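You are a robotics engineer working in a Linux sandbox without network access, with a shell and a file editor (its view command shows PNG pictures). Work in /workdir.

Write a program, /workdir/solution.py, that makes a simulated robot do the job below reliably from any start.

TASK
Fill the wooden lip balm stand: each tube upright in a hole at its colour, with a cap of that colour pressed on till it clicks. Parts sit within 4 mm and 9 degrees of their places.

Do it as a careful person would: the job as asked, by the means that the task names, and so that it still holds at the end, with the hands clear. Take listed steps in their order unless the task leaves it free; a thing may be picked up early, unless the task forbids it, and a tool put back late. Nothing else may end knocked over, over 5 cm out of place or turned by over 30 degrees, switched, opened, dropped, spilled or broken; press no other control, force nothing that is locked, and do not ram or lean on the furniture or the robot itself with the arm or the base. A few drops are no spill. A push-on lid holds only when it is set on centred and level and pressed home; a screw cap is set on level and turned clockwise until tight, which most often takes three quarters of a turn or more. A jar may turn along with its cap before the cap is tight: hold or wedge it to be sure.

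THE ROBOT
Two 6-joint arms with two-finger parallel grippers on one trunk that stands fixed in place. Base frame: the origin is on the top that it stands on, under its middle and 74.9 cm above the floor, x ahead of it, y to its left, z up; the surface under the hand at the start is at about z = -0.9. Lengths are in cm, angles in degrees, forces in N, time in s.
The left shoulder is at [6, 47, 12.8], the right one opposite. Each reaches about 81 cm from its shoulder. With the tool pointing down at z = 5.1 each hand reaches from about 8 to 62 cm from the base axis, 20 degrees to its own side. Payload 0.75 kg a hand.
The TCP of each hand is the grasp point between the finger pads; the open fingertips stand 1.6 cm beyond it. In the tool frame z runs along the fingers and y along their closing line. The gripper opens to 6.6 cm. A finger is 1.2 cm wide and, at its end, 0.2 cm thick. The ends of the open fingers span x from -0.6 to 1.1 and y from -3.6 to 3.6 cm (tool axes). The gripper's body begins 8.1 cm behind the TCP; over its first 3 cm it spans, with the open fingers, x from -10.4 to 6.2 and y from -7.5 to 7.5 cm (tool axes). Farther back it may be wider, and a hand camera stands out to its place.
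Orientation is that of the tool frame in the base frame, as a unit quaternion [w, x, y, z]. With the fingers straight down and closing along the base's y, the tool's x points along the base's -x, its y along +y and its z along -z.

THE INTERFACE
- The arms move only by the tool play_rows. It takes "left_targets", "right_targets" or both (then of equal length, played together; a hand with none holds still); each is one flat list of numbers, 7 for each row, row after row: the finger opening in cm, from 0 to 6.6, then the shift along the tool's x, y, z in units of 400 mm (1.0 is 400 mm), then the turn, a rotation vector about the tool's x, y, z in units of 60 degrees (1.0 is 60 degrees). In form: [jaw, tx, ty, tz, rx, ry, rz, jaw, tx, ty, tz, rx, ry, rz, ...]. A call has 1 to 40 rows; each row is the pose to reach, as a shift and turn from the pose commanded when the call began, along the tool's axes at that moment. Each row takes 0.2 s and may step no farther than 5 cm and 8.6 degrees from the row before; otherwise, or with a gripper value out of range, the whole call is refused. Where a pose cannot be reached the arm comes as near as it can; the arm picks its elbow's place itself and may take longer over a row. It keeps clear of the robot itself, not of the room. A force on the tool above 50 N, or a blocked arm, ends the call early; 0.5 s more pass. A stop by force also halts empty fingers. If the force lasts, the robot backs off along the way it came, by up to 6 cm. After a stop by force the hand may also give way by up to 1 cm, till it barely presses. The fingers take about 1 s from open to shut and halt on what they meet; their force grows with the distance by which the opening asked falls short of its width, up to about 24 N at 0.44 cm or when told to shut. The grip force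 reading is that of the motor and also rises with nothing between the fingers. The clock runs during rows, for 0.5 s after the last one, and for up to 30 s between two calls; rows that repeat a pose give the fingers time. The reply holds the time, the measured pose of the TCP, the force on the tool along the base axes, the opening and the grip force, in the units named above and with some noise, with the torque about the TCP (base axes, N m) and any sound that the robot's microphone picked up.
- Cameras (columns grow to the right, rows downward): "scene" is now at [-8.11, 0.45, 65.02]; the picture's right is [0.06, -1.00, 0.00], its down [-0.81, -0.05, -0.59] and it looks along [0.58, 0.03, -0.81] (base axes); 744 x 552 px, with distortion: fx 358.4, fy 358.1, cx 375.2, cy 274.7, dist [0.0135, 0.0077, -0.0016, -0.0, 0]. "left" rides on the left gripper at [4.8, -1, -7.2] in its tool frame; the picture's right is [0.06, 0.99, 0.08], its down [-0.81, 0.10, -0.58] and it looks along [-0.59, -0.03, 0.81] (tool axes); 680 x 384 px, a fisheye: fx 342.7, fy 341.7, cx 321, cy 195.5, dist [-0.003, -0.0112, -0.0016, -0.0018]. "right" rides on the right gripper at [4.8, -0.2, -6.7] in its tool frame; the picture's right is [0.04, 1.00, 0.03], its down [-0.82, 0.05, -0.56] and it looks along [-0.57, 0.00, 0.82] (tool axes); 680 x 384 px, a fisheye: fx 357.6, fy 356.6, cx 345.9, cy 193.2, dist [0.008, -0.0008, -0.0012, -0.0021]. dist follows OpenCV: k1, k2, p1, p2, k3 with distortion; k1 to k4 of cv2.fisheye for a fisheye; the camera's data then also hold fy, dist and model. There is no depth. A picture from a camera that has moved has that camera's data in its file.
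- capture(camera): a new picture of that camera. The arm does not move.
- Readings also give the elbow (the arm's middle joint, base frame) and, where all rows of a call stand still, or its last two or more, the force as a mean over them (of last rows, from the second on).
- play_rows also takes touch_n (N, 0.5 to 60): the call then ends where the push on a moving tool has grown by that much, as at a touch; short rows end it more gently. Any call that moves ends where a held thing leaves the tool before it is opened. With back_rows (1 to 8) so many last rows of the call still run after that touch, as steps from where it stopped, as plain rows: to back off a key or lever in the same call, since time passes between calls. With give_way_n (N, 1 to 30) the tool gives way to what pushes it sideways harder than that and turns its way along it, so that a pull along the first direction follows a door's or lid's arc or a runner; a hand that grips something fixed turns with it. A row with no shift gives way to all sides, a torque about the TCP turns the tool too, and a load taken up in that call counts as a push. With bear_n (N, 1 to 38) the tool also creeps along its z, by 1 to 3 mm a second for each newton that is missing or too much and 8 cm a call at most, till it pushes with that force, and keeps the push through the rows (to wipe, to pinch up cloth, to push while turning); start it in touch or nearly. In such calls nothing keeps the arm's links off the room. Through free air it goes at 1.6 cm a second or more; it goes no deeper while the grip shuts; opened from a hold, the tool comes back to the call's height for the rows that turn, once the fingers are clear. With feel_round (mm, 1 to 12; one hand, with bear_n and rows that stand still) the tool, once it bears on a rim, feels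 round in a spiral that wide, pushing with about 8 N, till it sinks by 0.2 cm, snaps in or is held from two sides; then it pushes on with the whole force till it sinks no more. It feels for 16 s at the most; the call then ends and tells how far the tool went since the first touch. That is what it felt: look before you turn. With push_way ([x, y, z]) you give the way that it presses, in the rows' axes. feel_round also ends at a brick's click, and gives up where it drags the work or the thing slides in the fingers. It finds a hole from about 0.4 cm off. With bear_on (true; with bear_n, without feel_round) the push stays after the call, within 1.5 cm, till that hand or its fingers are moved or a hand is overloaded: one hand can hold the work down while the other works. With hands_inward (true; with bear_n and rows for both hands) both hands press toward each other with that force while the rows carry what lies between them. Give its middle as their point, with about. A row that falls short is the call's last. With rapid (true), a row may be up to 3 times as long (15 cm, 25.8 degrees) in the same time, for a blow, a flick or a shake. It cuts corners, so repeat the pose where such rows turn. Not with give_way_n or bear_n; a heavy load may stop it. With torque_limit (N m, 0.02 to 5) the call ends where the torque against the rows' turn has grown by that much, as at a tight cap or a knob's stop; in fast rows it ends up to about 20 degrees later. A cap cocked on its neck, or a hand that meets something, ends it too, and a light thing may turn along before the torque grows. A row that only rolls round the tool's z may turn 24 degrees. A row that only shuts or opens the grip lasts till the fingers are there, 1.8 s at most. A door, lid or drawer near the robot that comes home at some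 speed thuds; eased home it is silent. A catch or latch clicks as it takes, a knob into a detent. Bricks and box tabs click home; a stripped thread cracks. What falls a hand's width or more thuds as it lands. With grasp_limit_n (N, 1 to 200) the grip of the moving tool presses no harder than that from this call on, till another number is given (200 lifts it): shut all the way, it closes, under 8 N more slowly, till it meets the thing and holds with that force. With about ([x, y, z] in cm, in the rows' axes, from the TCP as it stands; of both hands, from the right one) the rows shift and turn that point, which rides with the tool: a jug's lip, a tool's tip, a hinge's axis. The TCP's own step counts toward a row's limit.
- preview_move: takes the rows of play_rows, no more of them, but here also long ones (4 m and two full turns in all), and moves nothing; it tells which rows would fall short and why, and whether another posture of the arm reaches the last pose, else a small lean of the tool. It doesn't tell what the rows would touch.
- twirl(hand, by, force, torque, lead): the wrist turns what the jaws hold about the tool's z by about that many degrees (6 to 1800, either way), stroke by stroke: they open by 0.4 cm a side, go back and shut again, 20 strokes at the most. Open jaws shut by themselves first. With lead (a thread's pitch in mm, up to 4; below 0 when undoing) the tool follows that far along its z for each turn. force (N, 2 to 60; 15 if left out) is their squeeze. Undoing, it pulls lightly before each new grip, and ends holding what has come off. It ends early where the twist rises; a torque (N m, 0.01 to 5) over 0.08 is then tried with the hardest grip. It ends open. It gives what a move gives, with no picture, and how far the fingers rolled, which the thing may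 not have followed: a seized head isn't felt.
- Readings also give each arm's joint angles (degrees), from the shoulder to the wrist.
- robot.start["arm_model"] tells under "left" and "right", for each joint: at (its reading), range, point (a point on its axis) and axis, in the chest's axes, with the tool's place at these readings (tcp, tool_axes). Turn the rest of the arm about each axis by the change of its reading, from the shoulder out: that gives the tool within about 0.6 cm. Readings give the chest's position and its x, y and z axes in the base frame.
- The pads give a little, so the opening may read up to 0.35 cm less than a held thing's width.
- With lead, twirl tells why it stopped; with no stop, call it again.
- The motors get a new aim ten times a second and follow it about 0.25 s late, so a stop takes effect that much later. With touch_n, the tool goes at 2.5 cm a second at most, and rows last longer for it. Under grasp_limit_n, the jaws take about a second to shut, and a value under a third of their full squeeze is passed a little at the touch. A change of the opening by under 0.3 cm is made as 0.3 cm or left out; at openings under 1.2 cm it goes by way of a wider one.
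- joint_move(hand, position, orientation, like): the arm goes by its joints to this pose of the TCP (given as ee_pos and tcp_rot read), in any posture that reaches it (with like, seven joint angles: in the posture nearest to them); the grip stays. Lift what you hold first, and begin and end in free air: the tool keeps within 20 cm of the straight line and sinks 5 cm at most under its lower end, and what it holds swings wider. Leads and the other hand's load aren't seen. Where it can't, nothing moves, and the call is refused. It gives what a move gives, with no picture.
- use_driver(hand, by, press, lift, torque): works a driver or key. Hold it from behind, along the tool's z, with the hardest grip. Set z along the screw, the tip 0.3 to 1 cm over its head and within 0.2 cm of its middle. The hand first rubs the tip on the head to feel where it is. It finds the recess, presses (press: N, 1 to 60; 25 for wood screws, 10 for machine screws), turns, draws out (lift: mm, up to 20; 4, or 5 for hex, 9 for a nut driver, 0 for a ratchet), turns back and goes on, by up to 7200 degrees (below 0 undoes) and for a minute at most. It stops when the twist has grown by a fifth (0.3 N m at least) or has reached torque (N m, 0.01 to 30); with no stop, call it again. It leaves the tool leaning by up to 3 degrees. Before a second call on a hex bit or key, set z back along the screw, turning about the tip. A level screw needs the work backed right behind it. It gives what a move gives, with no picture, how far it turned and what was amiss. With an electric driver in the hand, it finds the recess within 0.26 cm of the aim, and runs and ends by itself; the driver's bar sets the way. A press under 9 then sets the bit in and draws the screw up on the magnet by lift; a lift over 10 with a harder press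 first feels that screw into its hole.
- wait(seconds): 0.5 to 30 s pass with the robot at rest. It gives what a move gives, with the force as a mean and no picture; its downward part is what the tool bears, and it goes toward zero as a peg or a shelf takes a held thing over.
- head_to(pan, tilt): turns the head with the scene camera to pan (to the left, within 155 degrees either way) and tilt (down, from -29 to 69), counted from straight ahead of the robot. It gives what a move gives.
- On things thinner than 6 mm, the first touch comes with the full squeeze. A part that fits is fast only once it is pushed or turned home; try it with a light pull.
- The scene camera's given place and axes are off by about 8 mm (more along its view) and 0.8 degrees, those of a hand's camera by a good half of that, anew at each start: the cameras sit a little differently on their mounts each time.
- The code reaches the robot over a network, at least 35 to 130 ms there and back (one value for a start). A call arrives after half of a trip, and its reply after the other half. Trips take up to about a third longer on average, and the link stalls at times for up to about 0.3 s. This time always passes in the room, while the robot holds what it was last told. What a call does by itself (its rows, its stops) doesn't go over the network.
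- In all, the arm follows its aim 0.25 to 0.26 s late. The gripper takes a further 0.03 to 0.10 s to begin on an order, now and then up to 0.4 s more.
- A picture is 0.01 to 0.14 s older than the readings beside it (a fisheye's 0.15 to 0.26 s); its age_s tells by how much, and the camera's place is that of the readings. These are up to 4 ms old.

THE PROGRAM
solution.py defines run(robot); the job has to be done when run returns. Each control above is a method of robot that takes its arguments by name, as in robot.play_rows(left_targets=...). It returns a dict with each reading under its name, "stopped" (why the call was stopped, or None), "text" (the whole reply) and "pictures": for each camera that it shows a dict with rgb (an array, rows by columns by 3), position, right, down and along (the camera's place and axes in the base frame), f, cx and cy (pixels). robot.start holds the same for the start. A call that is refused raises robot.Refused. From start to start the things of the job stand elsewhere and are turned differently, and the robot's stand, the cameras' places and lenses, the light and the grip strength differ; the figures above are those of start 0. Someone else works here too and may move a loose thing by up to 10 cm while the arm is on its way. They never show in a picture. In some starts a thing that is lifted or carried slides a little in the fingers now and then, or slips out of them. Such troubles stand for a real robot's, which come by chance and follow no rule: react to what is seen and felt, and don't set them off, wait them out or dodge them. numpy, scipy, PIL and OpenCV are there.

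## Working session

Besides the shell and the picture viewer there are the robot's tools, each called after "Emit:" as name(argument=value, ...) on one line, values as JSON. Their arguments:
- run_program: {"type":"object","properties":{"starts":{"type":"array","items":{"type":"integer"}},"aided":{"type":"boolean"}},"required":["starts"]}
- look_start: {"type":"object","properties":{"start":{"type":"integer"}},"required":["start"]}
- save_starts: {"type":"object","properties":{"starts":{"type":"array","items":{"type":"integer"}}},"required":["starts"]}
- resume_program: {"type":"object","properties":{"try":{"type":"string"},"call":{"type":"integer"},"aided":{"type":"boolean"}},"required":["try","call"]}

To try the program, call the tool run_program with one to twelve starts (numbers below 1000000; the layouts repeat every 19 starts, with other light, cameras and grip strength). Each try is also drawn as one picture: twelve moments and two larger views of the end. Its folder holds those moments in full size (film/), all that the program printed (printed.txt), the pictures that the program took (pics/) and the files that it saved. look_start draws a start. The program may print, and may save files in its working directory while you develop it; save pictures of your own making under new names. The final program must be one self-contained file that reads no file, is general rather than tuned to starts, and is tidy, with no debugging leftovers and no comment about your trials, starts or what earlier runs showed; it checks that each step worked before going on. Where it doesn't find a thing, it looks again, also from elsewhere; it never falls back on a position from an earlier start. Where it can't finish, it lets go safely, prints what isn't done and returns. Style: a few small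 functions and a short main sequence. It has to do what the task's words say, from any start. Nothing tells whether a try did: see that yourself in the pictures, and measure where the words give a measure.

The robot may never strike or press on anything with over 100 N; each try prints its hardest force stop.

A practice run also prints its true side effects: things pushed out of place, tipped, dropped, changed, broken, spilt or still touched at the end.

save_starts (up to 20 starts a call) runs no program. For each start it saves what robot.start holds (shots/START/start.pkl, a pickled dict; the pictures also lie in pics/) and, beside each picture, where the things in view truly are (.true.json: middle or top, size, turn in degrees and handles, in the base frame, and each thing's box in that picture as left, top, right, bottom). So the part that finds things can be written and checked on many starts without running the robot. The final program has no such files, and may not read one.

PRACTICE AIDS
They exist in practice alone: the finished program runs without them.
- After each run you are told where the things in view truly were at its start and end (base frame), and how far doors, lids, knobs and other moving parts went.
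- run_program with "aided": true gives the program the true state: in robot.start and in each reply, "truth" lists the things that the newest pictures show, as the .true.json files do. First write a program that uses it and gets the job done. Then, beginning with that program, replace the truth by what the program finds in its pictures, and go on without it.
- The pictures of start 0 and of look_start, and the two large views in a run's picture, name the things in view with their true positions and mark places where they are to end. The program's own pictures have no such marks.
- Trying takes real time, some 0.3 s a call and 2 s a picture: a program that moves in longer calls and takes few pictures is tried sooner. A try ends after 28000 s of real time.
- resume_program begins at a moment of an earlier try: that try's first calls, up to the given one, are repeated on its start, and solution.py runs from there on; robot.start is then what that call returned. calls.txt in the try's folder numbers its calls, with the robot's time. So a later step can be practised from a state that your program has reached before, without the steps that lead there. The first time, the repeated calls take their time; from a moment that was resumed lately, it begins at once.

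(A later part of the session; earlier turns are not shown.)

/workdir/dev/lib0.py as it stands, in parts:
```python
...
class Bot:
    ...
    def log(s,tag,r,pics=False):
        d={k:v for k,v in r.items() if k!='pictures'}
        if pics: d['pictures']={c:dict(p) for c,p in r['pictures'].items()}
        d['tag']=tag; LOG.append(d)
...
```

Emit:
run_program(starts=[0], aided=true)

```text
start 0: the program ran to its end; ended at 87 s after 88 calls; force stops 0; side effects: none; picture: runs/002_start0/film.png
truly, at the start (base frame, cm): rose balm tube middle [28.1, 17.1, 3.5], turned 14.0 degrees; rose balm tube middle [32.7, 27.3, 3.5], turned 150.0 degrees; violet balm tube middle [27.5, 21.8, 3.5], turned 28.0 degrees; violet balm tube middle [26.9, 26.6, 3.5], turned 140.0 degrees; lime balm tube middle [33.8, 17.8, 3.5], turned 111.0 degrees; lime balm tube middle [33.2, 22.5, 3.5], turned -63.0 degrees; mango balm tube middle [26.3, 31.4, 3.5], turned -19.0 degrees; mango balm tube middle [32.1, 32.1, 3.5], turned 175.0 degrees; balm cap middle [42.5, -11.2, 0.9], turned 94.0 degrees; balm cap middle [27.8, -20.5, 0.9], turned -136.0 degrees; balm cap middle [39.8, -24.9, 0.9], turned 77.0 degrees; balm cap middle [39.2, -18.3, 0.9], turned -162.0 degrees; balm cap middle [37.9, -33.8, 0.9], turned 51.0 degrees; balm cap middle [41.0, -29.2, 0.9], turned 141.0 degrees; balm cap middle [34.4, -25.7, 0.9], turned -36.0 degrees; balm cap middle [26.0, -11.7, 0.9], turned -66.0 degrees
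truly, at the end (base frame, cm): rose balm tube middle [28.1, 17.1, 3.5], turned 14.0 degrees; rose balm tube middle [32.7, 27.3, 3.5], turned 150.0 degrees; violet balm tube middle [27.5, 21.8, 3.5], turned 28.0 degrees; violet balm tube middle [26.9, 26.6, 3.5], turned 140.0 degrees; lime balm tube middle [33.8, 17.8, 3.5], turned 111.0 degrees; lime balm tube middle [33.2, 22.5, 3.5], turned -63.0 degrees; mango balm tube middle [26.3, 31.4, 3.5], turned -19.0 degrees; mango balm tube middle [32.1, 32.1, 3.5], turned 175.0 degrees; balm cap middle [42.5, -11.2, 0.9], turned 94.0 degrees; balm cap middle [27.8, -20.5, 0.9], turned -136.0 degrees; balm cap middle [39.8, -24.9, 0.9], turned 77.0 degrees; balm cap middle [39.2, -18.3, 0.9], turned -162.0 degrees; balm cap middle [37.9, -33.8, 0.9], turned 51.0 degrees; balm cap middle [41.0, -29.2, 0.9], turned 141.0 degrees; balm cap middle [34.4, -25.7, 0.9], turned -36.0 degrees; balm cap middle [26.0, -11.7, 0.9], turned -66.0 degrees
.7, 0.0, 62.2, 0.2, 80.4, 63.1] [1.2, -1.6, -1.1]
[ 0.  -0.1  0. ] [30.08, 0.51, 6.83] [62.5, 38.7, 0.0, 62.2, 0.2, 80.5, 63.1] [0.1, -0.5, -1.4]
[ 0.  -0.1  0. ] [30.11, 0.45, 6.94] [62.5, 38.7, 0.0, 62.0, 0.2, 80.6, 63.1] [-1.8, 1.5, -0.7]
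[ 0.  -0.1  0. ] [30.15, 0.36, 7.11] [62.5, 38.7, 0.0, 61.7, 0.2, 80.8, 63.1] [-0.7, 2.9, -1.2]
[ 0.  -0.1  0. ] [30.22, 0.27, 7.36] [62.5, 38.7, 0.0, 61.2, 0.2, 81.0, 63.1] [-0.2, 1.4, 0.8]
[ 0.  -0.1  0. ] [30.29, 0.12, 7.57] [62.5, 38.7, 0.0, 60.8, 0.2, 81.1, 63.1] [-1.4, 1.7, 0.4]
[0.  0.  0.1] [30.28, 0.1, 7.66] [62.6, 38.7, 0.0, 60.6, 0.2, 81.3, 63.2] [-0.1, 2.4, 0.5]
[0.  0.  0.1] [30.27, 0.11, 7.66] [62.6, 38.7, 0.0, 60.6, 0.2, 81.4, 63.2] [-0.7, 2.4, 0.0]
[0.  0.  0.1] [30.25, 0.15, 7.66] [62.6, 38.7, 0.0, 60.6, 0.2, 81.5, 63.2] [-0.6, 2.2, -0.8]
[0.  0.  0.1] [30.24, 0.13, 7.77] [62.6, 38.7, 0.0, 60.4, 0.2, 81.8, 63.2] [-1.3, 2.5, -1.1]
[0.  0.  0.1] [30.23, 0.14, 7.77] [62.6, 38.7, 0.0, 60.4, 0.2, 81.8, 63.2] [-0.4, 1.6, -0.8]
[ 0.   0.  -0.1] [30.24, 0.13, 7.79] [62.6, 38.7, 0.0, 60.3, 0.2, 81.8, 63.2] [-1.5, 2.4, -0.4]
[ 0.   0.  -0.1] [30.26, 0.09, 7.79] [62.6, 38.7, 0.0, 60.3, 0.2, 81.7, 63.2] [0.2, -0.3, 0.1]
[ 0.   0.  -0.1] [30.26, 0.04, 7.79] [62.6, 38.7, 0.0, 60.3, 0.2, 81.5, 63.2] [0.0, 0.4, 0.5]
[ 0.   0.  -0.1] [30.27, 0.02, 7.79] [62.6, 38.7, 0.0, 60.3, 0.2, 81.5, 63.2] [0.4, 1.0, -0.2]
[ 0.   0.  -0.1] [30.29, 0.0, 7.8] [62.6, 38.7, 0.0, 60.3, 0.2, 81.3, 63.2] [-0.2, 1.0, 0.5]
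[ 0.   0.  -0.1] [30.32, -0.05, 7.8] [62.6, 38.7, 0.0, 60.3, 0.2, 81.2, 63.2] [0.5, -0.2, 0.0]
[ 0.   0.  -0.1] [30.33, -0.08, 7.79] [62.6, 38.7, 0.0, 60.3, 0.2, 81.1, 63.2] [-0.4, 0.5, -0.1]
go left [27 20 20] err [-0.33 -0.43 -0.32] [0.34 0.   0.11] [1.1, -2.0, 1.1] None 73.8
go right [27 -5 18] err [ 0.11 -0.49 -0.13] [-0.23 -0.11  0.  ] [-2.3, -2.9, -1.9] None 76.6
go right [27 -5 18] err [ 0.05 -0.04  0.13] [-0.23 -0.11  0.  ] [-1.2, -2.8, -0.6] None 77.6
go right [27  0 12] err [ 0.04 -0.    0.  ] [-0.23  0.   -0.11] [-1.3, -3.3, -0.5] None 79.3
go right [27  0 12] err [0.02 0.08 0.02] [-0.23  0.   -0.23] [-1.9, -4.0, 0.1] None 80.3
go right [ 27.  -20.5  12. ] err [-0.19  0.59 -0.45] [0.46 0.34 0.11] [1.7, 2.5, -0.4] None 83.0
go right [ 27.  -20.5  12. ] err [-0.01 -0.03 -0.01] [0.34 0.11 0.23] [1.8, 2.4, 0.1] None 84.0
go right [ 27.8 -20.5   6. ] err [0.07 0.09 0.6 ] [ 0.69 -0.69  0.23] [0.5, 0.6, 0.3] None 85.5
go right [ 27.8 -20.5   6. ] err [-0.04 -0.09 -0.1 ] [-0.23  0.    0.11] [-0.7, -0.1, 0.8] None 86.5
```

```bash
cd /workdir; ls runs/002_start0 runs/002_start0/pics; head -100 runs/002_start0/printed.txt | cut -c1-400; head -5 runs/002_start0/calls.txt | cut -c1-300
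```

```text
runs/002_start0:
calls.txt
film
film.png
log.pkl
pics
printed.txt
solution.py

runs/002_start0/pics:
000_left.json
000_left.png
000_right.json
000_right.png
000_scene.json
000_scene.png
002_left.json
002_left.png
006_right.json
006_right.png
007_scene.json
007_scene.png
011_left.json
011_left.png
016_left.json
016_left.png
018_left.json
018_left.png
020_left.json
020_left.png
023_left.json
023_left.png
026_left.json
026_left.png
030_left.json
030_left.png
033_left.json
033_left.png
037_left.json
037_left.png
040_left.json
040_left.png
044_left.json
044_left.png
087_left.json
087_left.png
092_right.json
092_right.png
095_right.json
095_right.png
099_right.json
099_right.png
102_right.json
102_right.png
go left [26 24 18] err [ 0.07 -0.23 -0.07] [ 0.    0.   -0.11] [1.9, -1.6, 0.4] None 2.0
time: 2.0
left_ee_pos: [26.07, 23.77, 17.93]
left_tcp_rot: [0.0, 0.001, 1.0, 0.0]
left_contact_force: [1.9, -1.6, 0.4]
left_wrist_torque: [0.06, -0.03, 0.04]
left_opening: 6.6
left_finger_force: 0.1
left_joint angles: [49.2, -9.0, 0.0, 109.5, 0.0, 79.5, 49.0]
left_elbow: [6.79, 46.1, 43.42]
right_ee_pos: [32.83, -12.75, 21.95]
right_tcp_rot: [-0.007, -0.005, 1.0, -0.007]
right_contact_force: [1.2, 0.1, 0.9]
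right_wrist_torque: [-0.03, 0.03, 0.01]
right_opening: 6.6
right_finger_force: 0.0
right_joint angles: [51.9, 15.9, 0.0, 70.5, 0.1, 94.8, 51.3]
right_elbow: [14.59, -36.0, 39.99]
left joints allow a turn about the tool's z of: [220.0, -120.0]
chest position: [0.0, 0.01, 12.8]
chest axes: [[1.0, 0.0, 0.0], [0.0, 1.0, 0.0], [0.0, 0.0, 1.0]]
head pan, tilt: [3.3, 54.2] ['stopped', 'text', 'time', 'left_ee_pos', 'left_tcp_rot', 'left_contact_force', 'left_wrist_torque', 'left_opening', 'left_finger_force', 'left_joint angles', 'left_elbow', 'right_ee_pos', 'right_tcp_rot', 'right_contact_force', 'right_wrist_torque', 'right_opening', 'right_finger_force', 'right_joint angles', 'right_elbow', "left joints allow a turn about the tool's z
taken ['stopped', 'text', 'taken', 'truth', 'pictures'] 0.8810970783233643
go right [ 28 -28  22] err [ 0.02  0.16 -0.04] [-0.11  0.11  0.  ] [1.4, 1.6, 0.5] None 4.3
go right [ 28 -28  22] err [0.01 0.02 0.07] [ 0.23 -0.11  0.11] [2.1, 1.3, 0.7] None 5.3
go left [26 24 18] err [-0.03 -0.04  0.05] [-0.23 -0.23  0.  ] [0.7, -2.8, 0.7] None 6.6
go left [26 24 18] err [-0.06  0.    0.05] [-0.11 -0.11 -0.11] [1.1, -0.9, 0.8] None 7.6
go left [26 24 18] err [-0.06  0.    0.05] [-0.11 -0.11 -0.11] [0.9, -0.7, -0.4] None 8.6
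go left [27.5 21.8 12. ] err [0.22 0.27 0.25] [-0.11  0.11  0.23] [0.2, 0.4, 0.9] None 10.1
go left [27.5 21.8 12. ] err [0.13 0.05 0.05] [-0.34  0.    0.34] [0.0, -0.1, 0.7] None 11.1
go left [27.5 21.8 12. ] err [ 0.01  0.01 -0.04] [ 0.   -0.23  0.  ] [0.4, 0.7, 0.6] None 12.0
go left [27.5 21.8 12. ] err [-0.17  0.1  -0.21] [0.57 0.34 0.11] [0.5, 0.8, -0.1] None 13.7
go left [27.5 21.8 12. ] err [-0.18  0.09 -0.23] [0.57 0.34 0.  ] [-2.3, 1.4, -1.2] None 15.4
go left [27.5 21.8 12. ] err [-0.07 -0.02 -0.18] [ 0.34  0.11 -0.34] [-0.1, 1.2, -0.3] None 17.1
go left [27 10 18] err [0.26 0.17 0.3 ] [-0.46 -0.23  0.  ] [-1.7, 2.8, -0.7] None 19.2
go left [27 10 18] err [ 0.01 -0.02 -0.05] [0.23 0.   0.11] [-0.8, 3.5, -1.8] None 20.2
go left [27  0 18] err [-0.07 -0.    0.07] [ 0.11 -0.11 -0.11] [-1.7, 3.9, -2.2] None 21.9
go left [27  0 18] err [ 0.   -0.17  0.09] [ 0.   -0.23 -0.11] [-0.7, 3.0, -1.0] None 22.9
go left [27  0 12] err [ 0.04 -0.24 -0.32] [ 0.11 -0.11 -0.23] [1.3, -2.0, 0.5] None 24.4
go left [27  0 12] err [-0.15 -0.16 -0.38] [ 0.34  0.34 -0.11] [1.4, -3.3, -0.3] None 25.4
go left [27  0 12] err [-0.24 -0.02 -0.21] [ 0.02  0.36 -0.45] [2.6, -3.6, -0.2] None 27.3
go left [27  0 12] err [-0.1   0.16 -0.21] [0.52 0.26 0.16] [-0.3, -1.4, -1.6] None 28.3
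go left [27  0 12] err [0.05 0.07 0.01] [-0.03 -0.11  0.82] [0.3, -2.7, -0.4] None 31.0
go left [27  0 12] err [0.05 0.07 0.01] [ 0.08 -0.14 -0.27] [-0.5, 0.2, -1.3] None 32.0
go left [30  0  8] err [ 0.02 -0.19  1.33] [-1.6  -0.46 -0.46] [-0.8, 1.5, 0.0] None 33.9
go left [30  0  8] err [-0.05 -0.01 -0.17] [0.34 0.34 0.11] [-0.9, 2.7, 0.0] None 34.9
[0.1 0.  0. ] [29.95, -0.01, 7.83] [62.9, 38.4, 0.0, 60.8, 0.2, 81.2, 62.9] [-1.3, 2.7, 0.2]
[0.1 0.  0. ] [29.99, -0.03, 7.82] [62.9, 38.5, 0.0, 60.7, 0.2, 81.2, 62.9] [-1.9, 3.1, 0.2]
[0.1 0.  0. ] [30.15, -0.04, 7.79] [62.7, 38.7, 0.0, 60.4, 0.2, 81.4, 62.9] [-1.5, 3.8, -0.5]
[0.1 0.  0. ] [30.2, -0.02, 7.8] [62.7, 38.7, 0.0, 60.4, 0.2, 81.4, 62.9] [-0.9, 3.5, 0.0]
[0.1 0.  0. ] [30.34, -0.04, 7.79] [62.5, 38.9, 0.0, 60.0, 0.2, 81.5, 62.9] [-1.7, 3.1, -0.5]
[-0.1  0.   0. ] [30.35, -0.05, 7.79] [62.5, 38.9, 0.0, 60.0, 0.2, 81.5, 62.9] [-0.8, 0.5, -0.3]
[-0.1  0.   0. ] [30.36, -0.07, 7.79] [62.5, 38.9, 0.0, 60.0, 0.2, 81.4, 62.9] [-0.3, 0.7, 0.4]
[-0.1  0.   0. ] [30.36, -0.08, 7.79] [62.5, 38.9, 0.0, 60.0, 0.2, 81.4, 62.9] [0.0, 0.3, 0.3]
[-0.1  0.   0. ] [30.37, -0.09, 7.79] [62.5, 38.9, 0.0, 60.0, 0.2, 81.3, 62.9] [0.7, -0.7, 0.1]
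[-0.1  0.   0. ] [30.35, -0.01, 7.61] [62.5, 38.9, 0.0, 60.4, 0.2, 81.1, 62.9] [0.4, -2.3, -0.1]
[-0.1  0.   0. ] [30.33, 0.03, 7.56] [62.5, 38.9, 0.0, 60.5, 0.2, 81.1, 62.9] [1.1, -2.1, 0.4]
[-0.1  0.   0. ] [30.29, 0.11, 7.37] [62.5, 38.9, 0.0, 60.8, 0.2, 80.9, 63.0] [1.7, -1.8, 0.2]
[0.  0.1 0. ] [30.23, 0.21, 7.14] [62.5, 38.9, 0.0, 61.3, 0.2, 80.7, 63.1] [1.2, -2.7, 0.3]
[0.  0.1 0. ] [30.23, 0.21, 7.14] [62.5, 38.9, 0.0, 61.3, 0.2, 80.7, 63.1] [1.4, -2.2, -0.1]
[0.  0.1 0. ] [30.16, 0.37, 6.9] [62.5, 38.9, 0.0, 61.8, 0.2, 80.6, 63.1] [1.9, -3.7, 0.3]
[0.  0.1 0. ] [30.12, 0.43, 6.83] [62.5, 38.7, 0.0, 62.2, 0.2, 80.4, 63.1] [1.9, -3.8, 0.5]
[0.  0.1 0. ] [30.12, 0.43, 6.83] [62.5, 38.7, 0.0, 62.2, 0.2, 80.4, 63.1] [1.9, -4.7, -0.4]
[ 0.  -0.1  0. ] [30.12, 0.43, 6.83] [62.5, 38.7, 0.0, 62.2, 0.2, 80.4, 63.1] [2.8, -4.2, 0.1]
[ 0.  -0.1  0. ] [30.12, 0.44, 6.83] [62.5, 38.7, 0.0, 62.2, 0.2, 80.4, 63.1] [1.2, -1.6, -1.1]
[ 0.  -0.1  0. ] [30.08, 0.51, 6.83] [62.5, 38.7, 0.0, 62.2, 0.2, 80.5, 63.1] [0.1, -0.5, -1.4]
[ 0.  -0.1  0. ] [30.11, 0.45, 6.94] [62.5, 38.7, 0.0, 62.0, 0.2, 80.6, 63.1] [-1.8, 1.5, -0.7]
[ 0.  -0.1  0. ] [30.15, 0.36, 7.11] [62.5, 38.7, 0.0, 61.7, 0.2, 80.8, 63.1] [-0.7, 2.9, -1.2]
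[ 0.  -0.1  0. ] [30.22, 0.27, 7.36] [62.5, 38.7, 0.0, 61.2, 0.2, 81.0, 63.1] [-0.2, 1.4, 0.8]
[ 0.  -0.1  0. ] [30.29, 0.12, 7.57] [62.5, 38.7, 0.0, 60.8, 0.2, 81.1, 63.1] [-1.4, 1.7, 0.4]
[0.  0.  0.1] [30.28, 0.1, 7.66] [62.6, 38.7, 0.0, 60.6, 0.2, 81.3, 63.2] [-0.1, 2.4, 0.5]
[0.  0.  0.1] [30.27, 0.11, 7.66] [62.6, 38.7, 0.0, 60.6, 0.2, 81.4, 63.2] [-0.7, 2.4, 0.0]
[0.  0.  0.1] [30.25, 0.15, 7.66] [62.6, 38.7, 0.0, 60.6, 0.2, 81.5, 63.2] [-0.6, 2.2, -0.8]
[0.  0.  0.1] [30.24, 0.13, 7.77] [62.6, 38.7, 0.0, 60.4, 0.2, 81.8, 63.2] [-1.3, 2.5, -1.1]
[0.  0.  0.1] [30.23, 0.14, 7.77] [62.6, 38.7, 0.0, 60.4, 0.2, 81.8, 63.2] [-0.4, 1.6, -0.8]
[ 0.   0.  -0.1] [30.24, 0.13, 7.79] [62.6, 38.7, 0.0, 60.3, 0.2, 81.8, 63.2] [-1.5, 2.4, -0.4]
[ 0.   0.  -0.1] [30.26, 0.09, 7.79] [62.6, 38.7, 0.0, 60.3, 0.2, 81.7, 63.2] [0.2, -0.3, 0.1]
[ 0.   0.  -0.1] [30.26, 0.04, 7.79] [62.6, 38.7, 0.0, 60.3, 0.2, 81.5, 63.2] [0.0, 0.4, 0.5]
[ 0.   0.  -0.1] [30.27, 0.02, 7.79] [62.6, 38.7, 0.0, 60.3, 0.2, 81.5, 63.2] [0.4, 1.0, -0.2]
[ 0.   0.  -0.1] [30.29, 0.0, 7.8] [62.6, 38.7, 0.0, 60.3, 0.2, 81.3, 63.2] [-0.2, 1.0, 0.5]
[ 0.   0.  -0.1] [30.32, -0.05, 7.8] [62.6, 38.7, 0.0, 60.3, 0.2, 81.2, 63.2] [0.5, -0.2, 0.0]
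[ 0.   0.  -0.1] [30.33, -0.08, 7.79] [62.6, 38.7, 0.0, 60.3, 0.2, 81.1, 63.2] [-0.4, 0.5, -0.1]
go left [27 20 20] err [-0.33 -0.43 -0.32] [0.34 0.   0.11] [1.1, -2.0, 1.1] None 73.8
go right [27 -5 18] err [ 0.11 -0.49 -0.13] [-0.23 -0.11  0.  ] [-2.3, -2.9, -1.9] None 76.6
go right [27 -5 18] err [ 0.05 -0.04  0.13] [-0.23 -0.11  0.  ] [-1.2, -2.8, -0.6] None 77.6
go right [27  0 12] err [ 0.04 -0.    0.  ] [-0.23  0.   -0.11] [-1.3, -3.3, -0.5] None 79.3
go right [27  0 12] err [0.02 0.08 0.02] [-0.23  0.   -0.23] [-1.9, -4.0, 0.1] None 80.3
go right [ 27.  -20.5  12. ] err [-0.19  0.59 -0.45] [0.46 0.34 0.11] [1.7, 2.5, -0.4] None 83.0
go right [ 27.  -20.5  12. ] err [-0.01 -0.03 -0.01] [0.34 0.11 0.23] [1.8, 2.4, 0.1] None 84.0
go right [ 27.8 -20.5   6. ] err [0.07 0.09 0.6 ] [ 0.69 -0.69  0.23] [0.5, 0.6, 0.3] None 85.5
go right [ 27.8 -20.5   6. ] err [-0.04 -0.09 -0.1 ] [-0.23  0.    0.11] [-0.7, -0.1, 0.8] None 86.5
1 2.0 s play_rows
2 2.1 s capture
3 4.3 s play_rows
4 5.3 s play_rows
5 5.4 s capture
```

```bash
cd /workdir; cat > dev/mont.py <<'EOF'
import sys,cv2,numpy as np
# mont.py out cols scale files...
out,cols,sc=sys.argv[1],int(sys.argv[2]),float(sys.argv[3])
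ims=[]
for f in sys.argv[4:]:
    crop=None
    if '@' in f: f,c=f.split('@'); crop=[int(x) for x in c.split(',')]
    im=cv2.imread(f)
    if crop: im=im[crop[1]:crop[3],crop[0]:crop[2]]
    im=cv2.resize(im,None,fx=sc,fy=sc,interpolation=cv2.INTER_CUBIC if sc>1 else cv2.INTER_AREA)
    cv2.putText(im,f.split('/')[-1][:-4],(3,14),0,.5,(0,255,255),1); ims.append(im)
h=max(i.shape[0] for i in ims); w=max(i.shape[1] for i in ims)
ims=[np.pad(i,((0,h-i.shape[0]),(0,w-i.shape[1]),(0,0))) for i in ims]
while len(ims)%cols: ims.append(np.zeros_like(ims[0]))
cv2.imwrite(out,np.vstack([np.hstack(ims[i:i+cols]) for i in range(0,len(ims),cols)]))
EOF
cd runs/002_start0/pics; python /workdir/dev/mont.py /workdir/v/a.png 2 1 011_left.png 016_left.png 020_left.png 023_left.png 030_left.png 044_left.png 095_right.png 102_right.png
```

```text
(no output)
```

View /workdir/v/a.png

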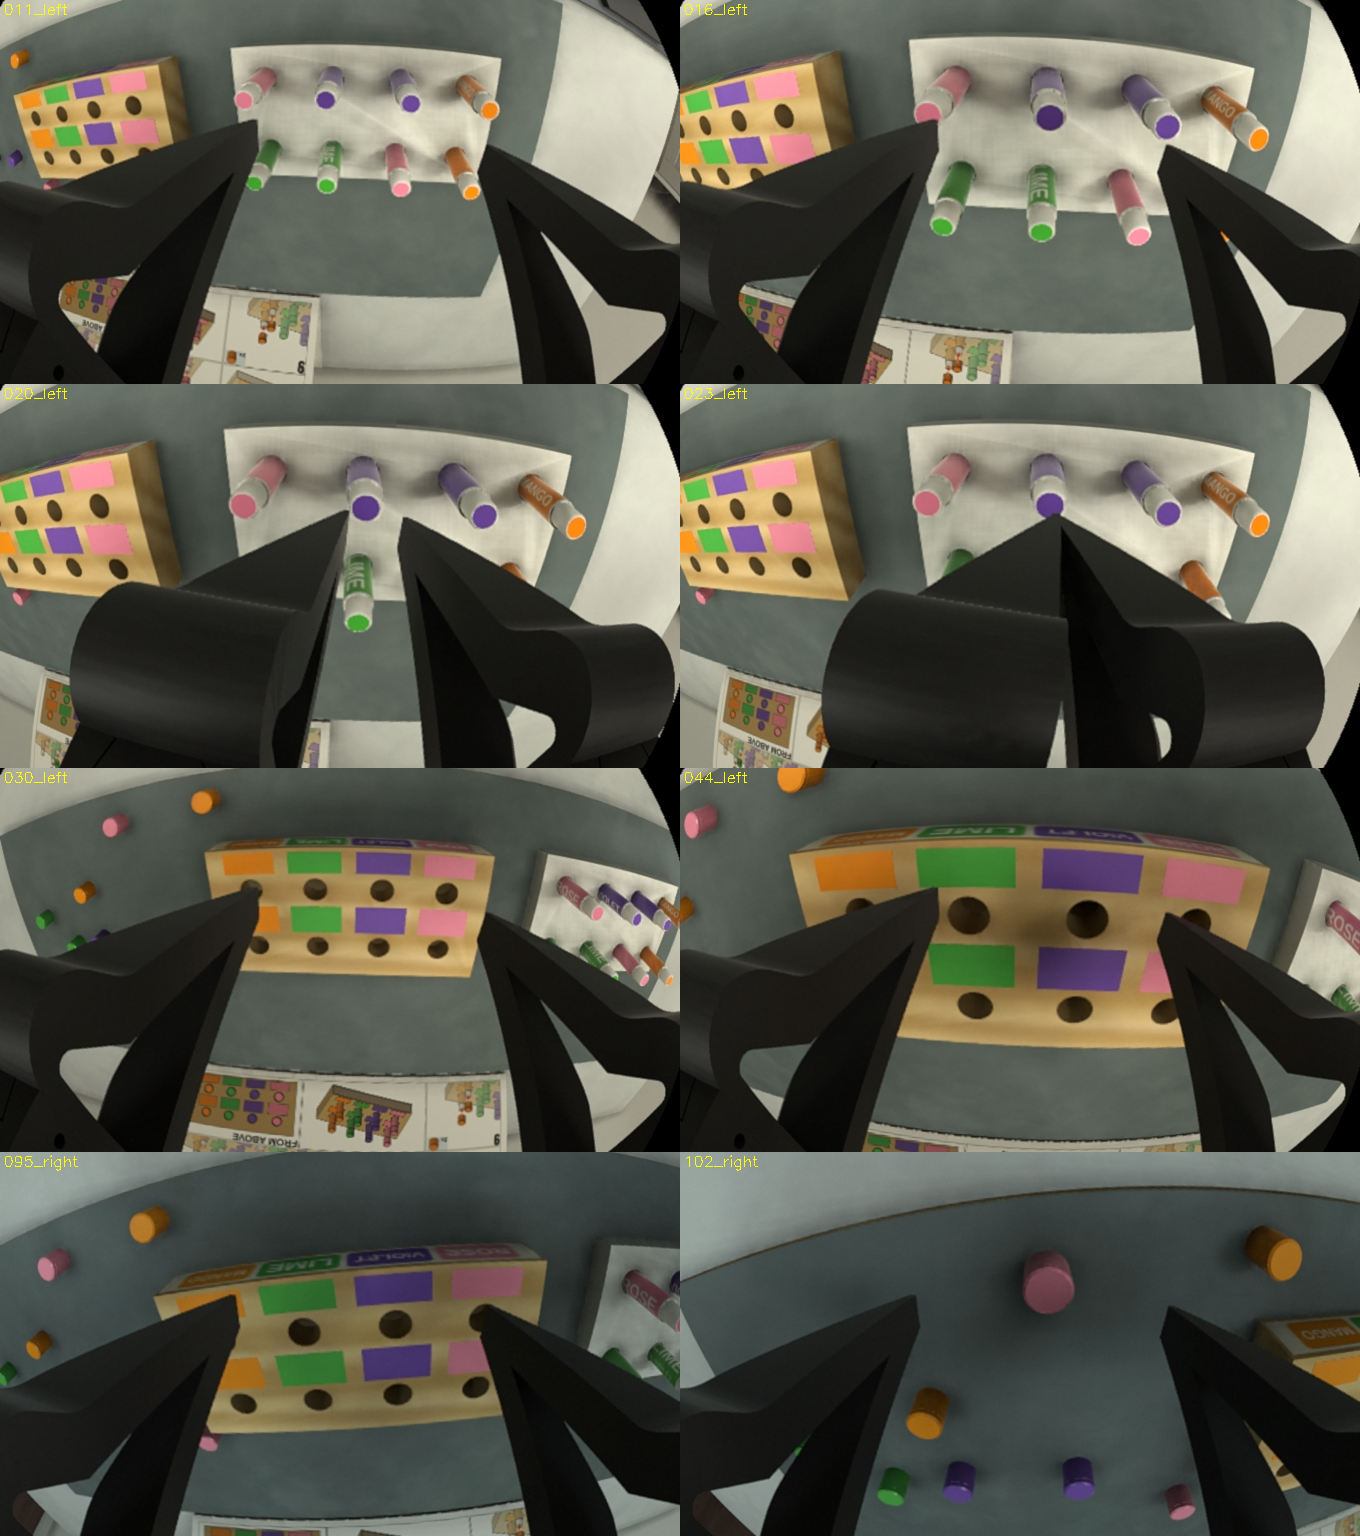

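```bash
cd /workdir; cat > dev/col.py <<'EOF'
import json,pickle,numpy as np,cv2
np.set_printoptions(precision=2,suppress=True,linewidth=200)
for i in range(8):
    s=pickle.load(open(f'shots/{i}/start.pkl','rb'))
    for c in ('scene','right','left'):
        rgb=s['pictures'][c]['rgb']; im=cv2.GaussianBlur(rgb.astype(np.float32),(0,0),1)+4
        L=np.log(im); a=L[...,0]-L[...,1]; b=L[...,2]-L[...,1]
        v=im.mean(2)
        m=(v>np.percentile(v,70))&(np.hypot(a,b)<.3)
        w=np.median(im[m],0)
        a-=np.log(w[0]/w[1]); b-=np.log(w[2]/w[1])
        ok=(np.hypot(a,b)>.3)&(v>40)
        g=np.hypot(cv2.Sobel(a,-1,1,0),cv2.Sobel(a,-1,0,1))+np.hypot(cv2.Sobel(b,-1,1,0),cv2.Sobel(b,-1,0,1))
        ok&=g<.6
        if i==0 and c=='scene': canvas=np.full((4*300,6*260,3),40,np.uint8); k=0
        x=(a[ok]*100+130).astype(int).clip(0,259); y=(100-b[ok]*100).astype(int).clip(0,299)
        canvas[y+k//6*300,x+k%6*260]=np.clip(im[ok][:,::-1]*1.2,0,255)
        cv2.drawMarker(canvas,(130+k%6*260,100+k//6*300),(255,255,255),0,100); cv2.putText(canvas,f'{i}{c}',(k%6*260,15+k//6*300),0,.5,(255,255,255)); k+=1
        print(i,c,w.round(), 'noise',np.median(np.abs(rgb[...,1]-cv2.blur(rgb[...,1].astype(np.float32),(3,3)))))
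cv2.imwrite('v/a.png',canvas)
EOF
python dev/col.py
```

```text
0 scene [178. 184. 177.] noise 0.55555725
0 right [129. 138. 132.] noise 0.55555534
0 left [198. 196. 174.] noise 0.55555725
1 scene [213. 202. 187.] noise 1.1111107
1 right [178. 181. 165.] noise 1.4444427
1 left [187. 195. 179.] noise 0.8888855
2 scene [158. 150. 139.] noise 0.66667175
2 right [146. 142. 125.] noise 0.7777786
2 left [157. 156. 130.] noise 0.7777786
3 scene [200. 195. 183.] noise 0.55555725
3 right [188. 180. 173.] noise 1.0
3 left [239. 205. 182.] noise 0.44444275
4 scene [208. 204. 194.] noise 0.66667175
4 right [201. 198. 196.] noise 1.0
4 left [235. 237. 222.] noise 1.222229
5 scene [196. 202. 175.] noise 0.8888855
5 right [179. 167. 157.] noise 1.2222214
5 left [203. 185. 168.] noise 0.8888855
6 scene [181. 191. 172.] noise 1.1111145
6 right [186. 185. 165.] noise 0.7777786
6 left [191. 180. 160.] noise 1.2222223
7 scene [167. 166. 160.] noise 1.222229
7 right [145. 148. 130.] noise 0.66666603
7 left [147. 148. 141.] noise 0.7777786
```

View /workdir/v/a.png

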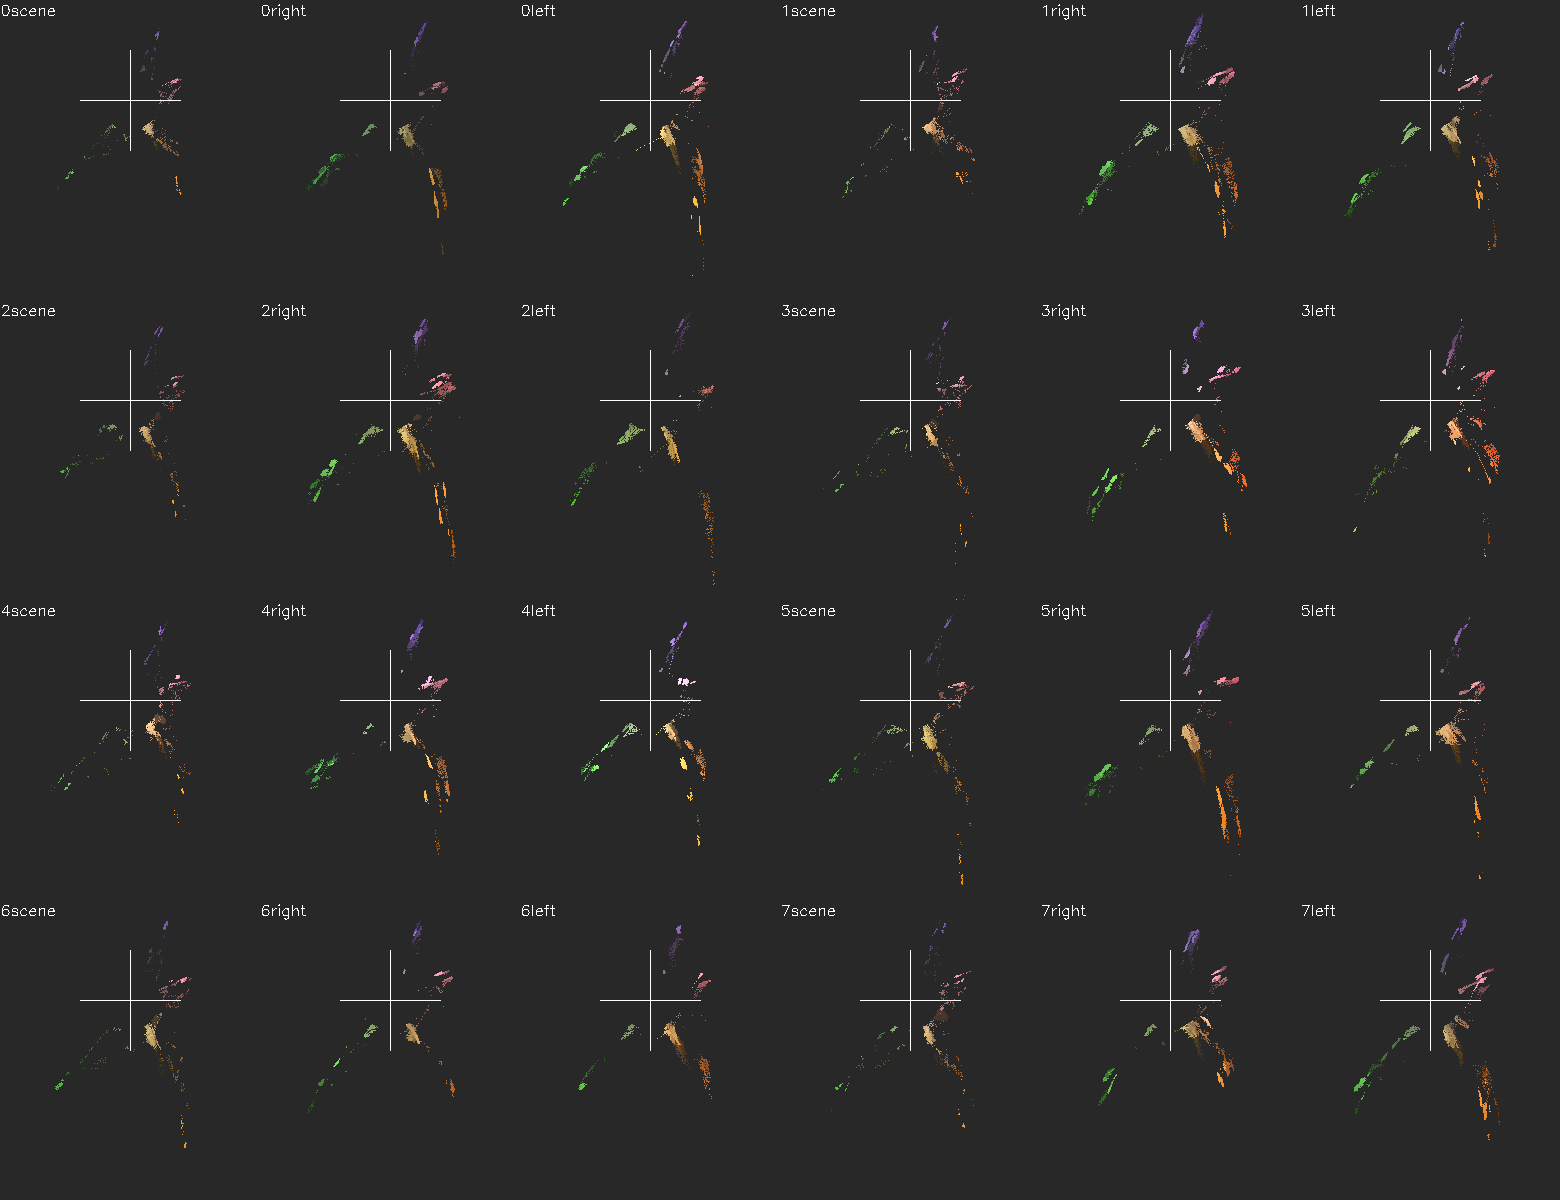

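```bash
cd /workdir; cat > dev/vis0.py <<'EOF'
import numpy as np,cv2,pickle,json
from scipy.spatial.transform import Rotation as Rot
from scipy.optimize import least_squares
from scipy import ndimage as ni
np.set_printoptions(precision=2,suppress=True,linewidth=200)
class Cam:
    def __init__(s,p):
        s.rgb=p['rgb']; s.p=np.array(p['position'],float); R=np.array([p['right'],p['down'],p['along']]).T
        s.R=Rot.from_matrix(R).as_matrix(); s.K=np.array([[p['f'],0,p['cx']],[0,p['fy'],p['cy']],[0,0,1.]]); s.d=np.array(p['dist'],float); s.fish=p['model']=='fisheye'
    def projc(s,X):
        X=np.asarray(X,float); sh=X.shape[:-1]; X=X.reshape(-1,3)
        if s.fish:
            r=np.hypot(X[:,0],X[:,1])+1e-12; t=np.arctan2(r,X[:,2]); td=t*(1+s.d[0]*t**2+s.d[1]*t**4+s.d[2]*t**6+s.d[3]*t**8)
            uv=X[:,:2]*(td/r)[:,None]*[s.K[0,0],s.K[1,1]]+s.K[:2,2]
        else: uv=cv2.projectPoints(X,np.zeros(3),np.zeros(3),s.K,s.d)[0]
        return uv.reshape(*sh,2)
    def proj(s,X,p=None,R=None):
        return s.projc((np.asarray(X)-(s.p if p is None else p))@(s.R if R is None else R))
    def rayc(s,uv):
        uv=np.asarray(uv,float).reshape(-1,1,2)
        n=(cv2.fisheye.undistortPoints if s.fish else cv2.undistortPoints)(uv,s.K,s.d).reshape(-1,2)
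        r=np.c_[n,np.ones(len(n))]; return r/np.linalg.norm(r,axis=1)[:,None]
    def plane(s,uv,z):
        r=s.rayc(uv)@s.R.T; return s.p+r*((z-s.p[2])/r[:,2])[:,None]
    def top(s,z,x0,x1,y0,y1,res=20):
        X,Y=np.meshgrid(np.arange(x1,x0,-1/res),np.arange(y1,y0,-1/res),indexing='ij')
        uv=s.proj(np.dstack([X,Y,np.full_like(X,z)])).astype(np.float32)
        return cv2.remap(s.rgb,uv,None,cv2.INTER_CUBIC)
def classes(rgb):
    im=cv2.GaussianBlur(rgb.astype(np.float32),(0,0),.7)+4
    L=np.log(im); a=L[...,0]-L[...,1]; b=L[...,2]-L[...,1]; v=im.mean(2)
    m=(v>np.percentile(v,70))&(np.hypot(a,b)<.25); w=np.median(im[m],0)
    a-=np.log(w[0]/w[1]); b-=np.log(w[2]/w[1]); ok=v>35
    return dict(rose=ok&(a>.2)&(b>0)&(b<a*.85),violet=ok&(b>.3)&(a>.03)&(b>a*1.3),lime=ok&(a<-.3)&(b<-.3),mango=ok&(a>.33)&(b<-.45)),v,a,b
def quat(q): return Rot.from_quat([*q[1:],q[0]]).as_matrix()
EOF
cat > dev/b1.py <<'EOF'
from vis0 import *
L=pickle.load(open('runs/002_start0/log.pkl','rb'))
out=[]
for e in L:
    if e['tag'][0]=='cap':
        c=Cam(e['pictures'][e['tag'][1]]); t=c.top(2.4,20,45,-25,35,8).copy()
        for x in L[0]['truth'] if isinstance(L[0]['truth'],list) else L[0]['truth']['things']:
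            cv2.circle(t,(int((35-x['centre'][1])*8),int((45-x['centre'][0])*8)),6,(255,0,0))
        out.append(t)
print(len(out)); out+= [out[0]*0]*(-len(out)%3)
cv2.imwrite('v/a.png',np.vstack([np.hstack(out[i:i+3]) for i in range(0,len(out),3)])[...,::-1])
EOF
PYTHONPATH=dev python dev/b1.py
```

```text
Traceback (most recent call last):
  File "/workdir/dev/b1.py", line 1, in <module>
    from vis0 import *
  File "/workdir/dev/vis0.py", line 1, in <module>
    import numpy as np,cv2,pickle,json
ModuleNotFoundError: No module named 'cv2'
```

View /workdir/v/a.png

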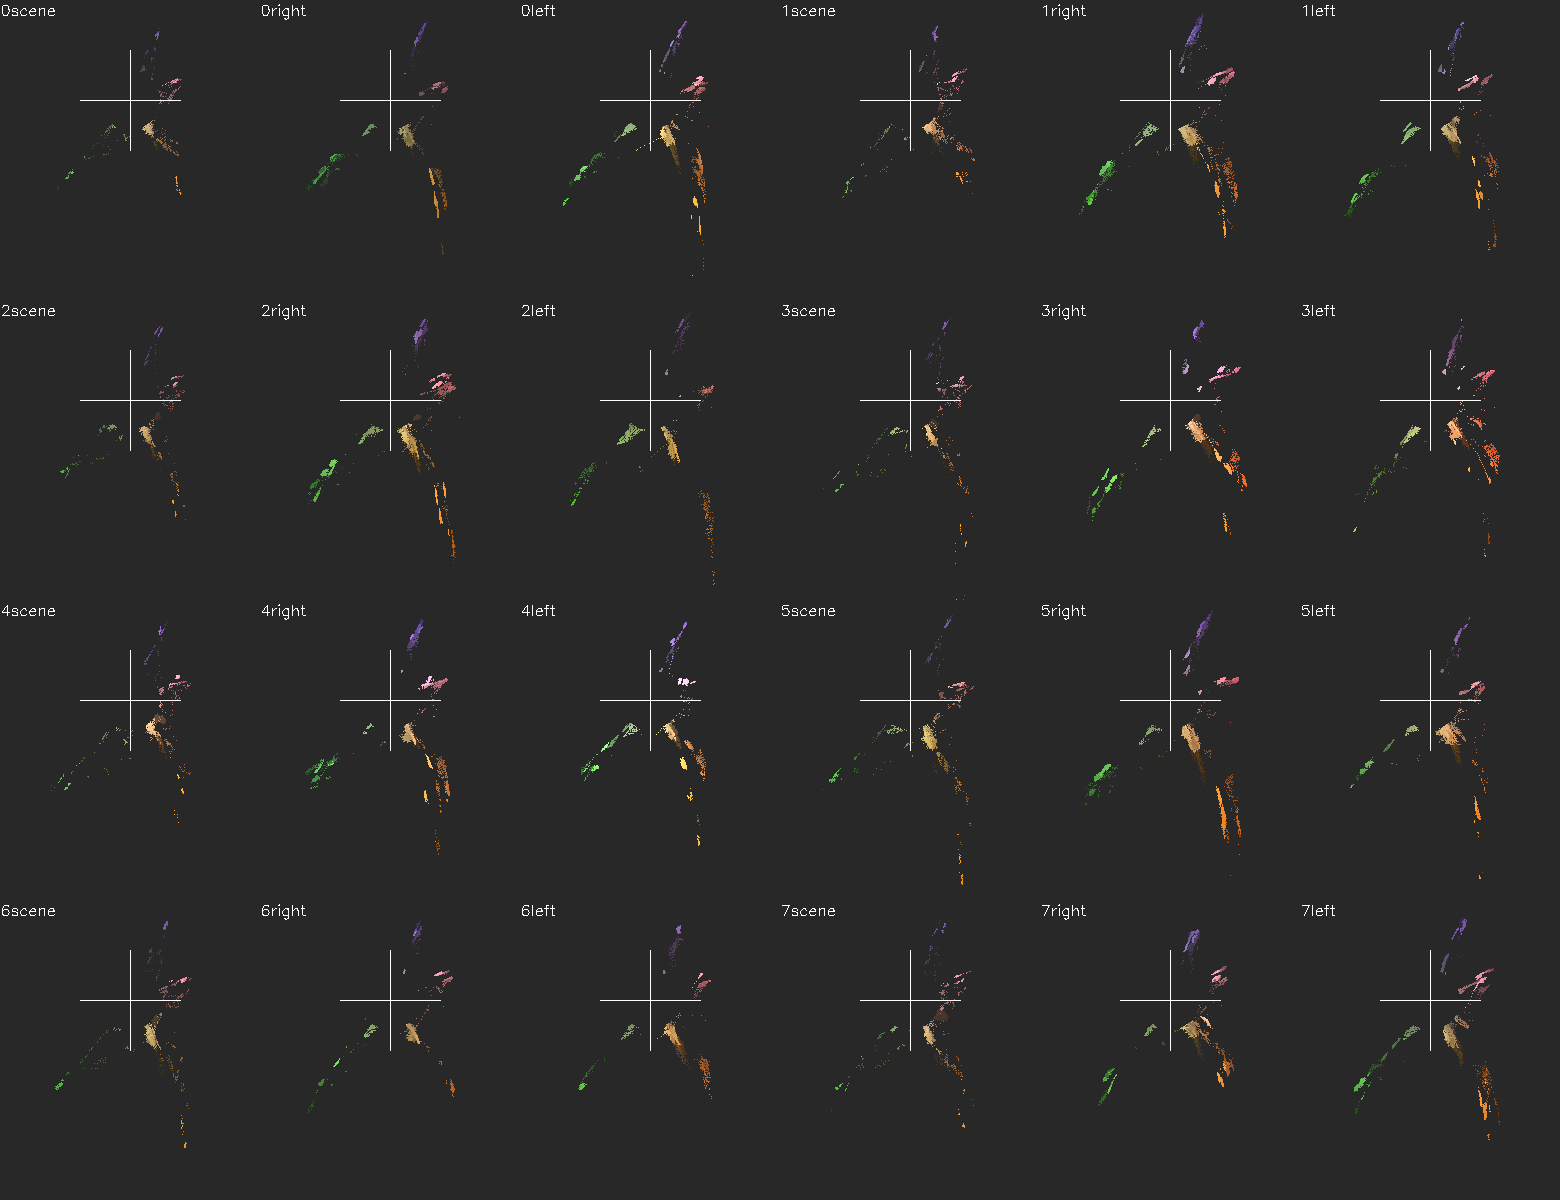

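```bash
cd /workdir; python dev/b1.py; python -c "
import pickle
L=pickle.load(open('runs/002_start0/log.pkl','rb'))
e=[e for e in L if e['tag'][0]=='cap'][3]
print(str(e['truth'])[:900])"
```

```text
18
[{'name': 'rose balm tube', 'centre': [28.1, 17.1, 3.5], 'size': [1.5, 1.5, 6.3], 'yaw': 14.0, 'tilt': 0, 'foot_top_z': [0.4, 6.7]}, {'name': 'rose balm tube', 'centre': [32.7, 27.3, 3.5], 'size': [1.5, 1.5, 6.3], 'yaw': 150.0, 'tilt': 0, 'foot_top_z': [0.4, 6.7]}, {'name': 'violet balm tube', 'centre': [27.5, 21.8, 3.5], 'size': [1.5, 1.5, 6.3], 'yaw': 28.0, 'tilt': 0, 'foot_top_z': [0.4, 6.7]}, {'name': 'violet balm tube', 'centre': [26.9, 26.6, 3.5], 'size': [1.5, 1.5, 6.3], 'yaw': 140.0, 'tilt': 0, 'foot_top_z': [0.4, 6.7]}, {'name': 'lime balm tube', 'centre': [33.8, 17.8, 3.5], 'size': [1.5, 1.5, 6.3], 'yaw': 111.0, 'tilt': 0, 'foot_top_z': [0.4, 6.7]}, {'name': 'lime balm tube', 'centre': [33.2, 22.5, 3.5], 'size': [1.5, 1.5, 6.3], 'yaw': -63.0, 'tilt': 0, 'foot_top_z': [0.4, 6.7]}, {'name': 'mango balm tube', 'centre': [26.3, 31.4, 3.5], 'size': [1.5, 1.5, 6.3], 'yaw': -19.0, 'ti
```

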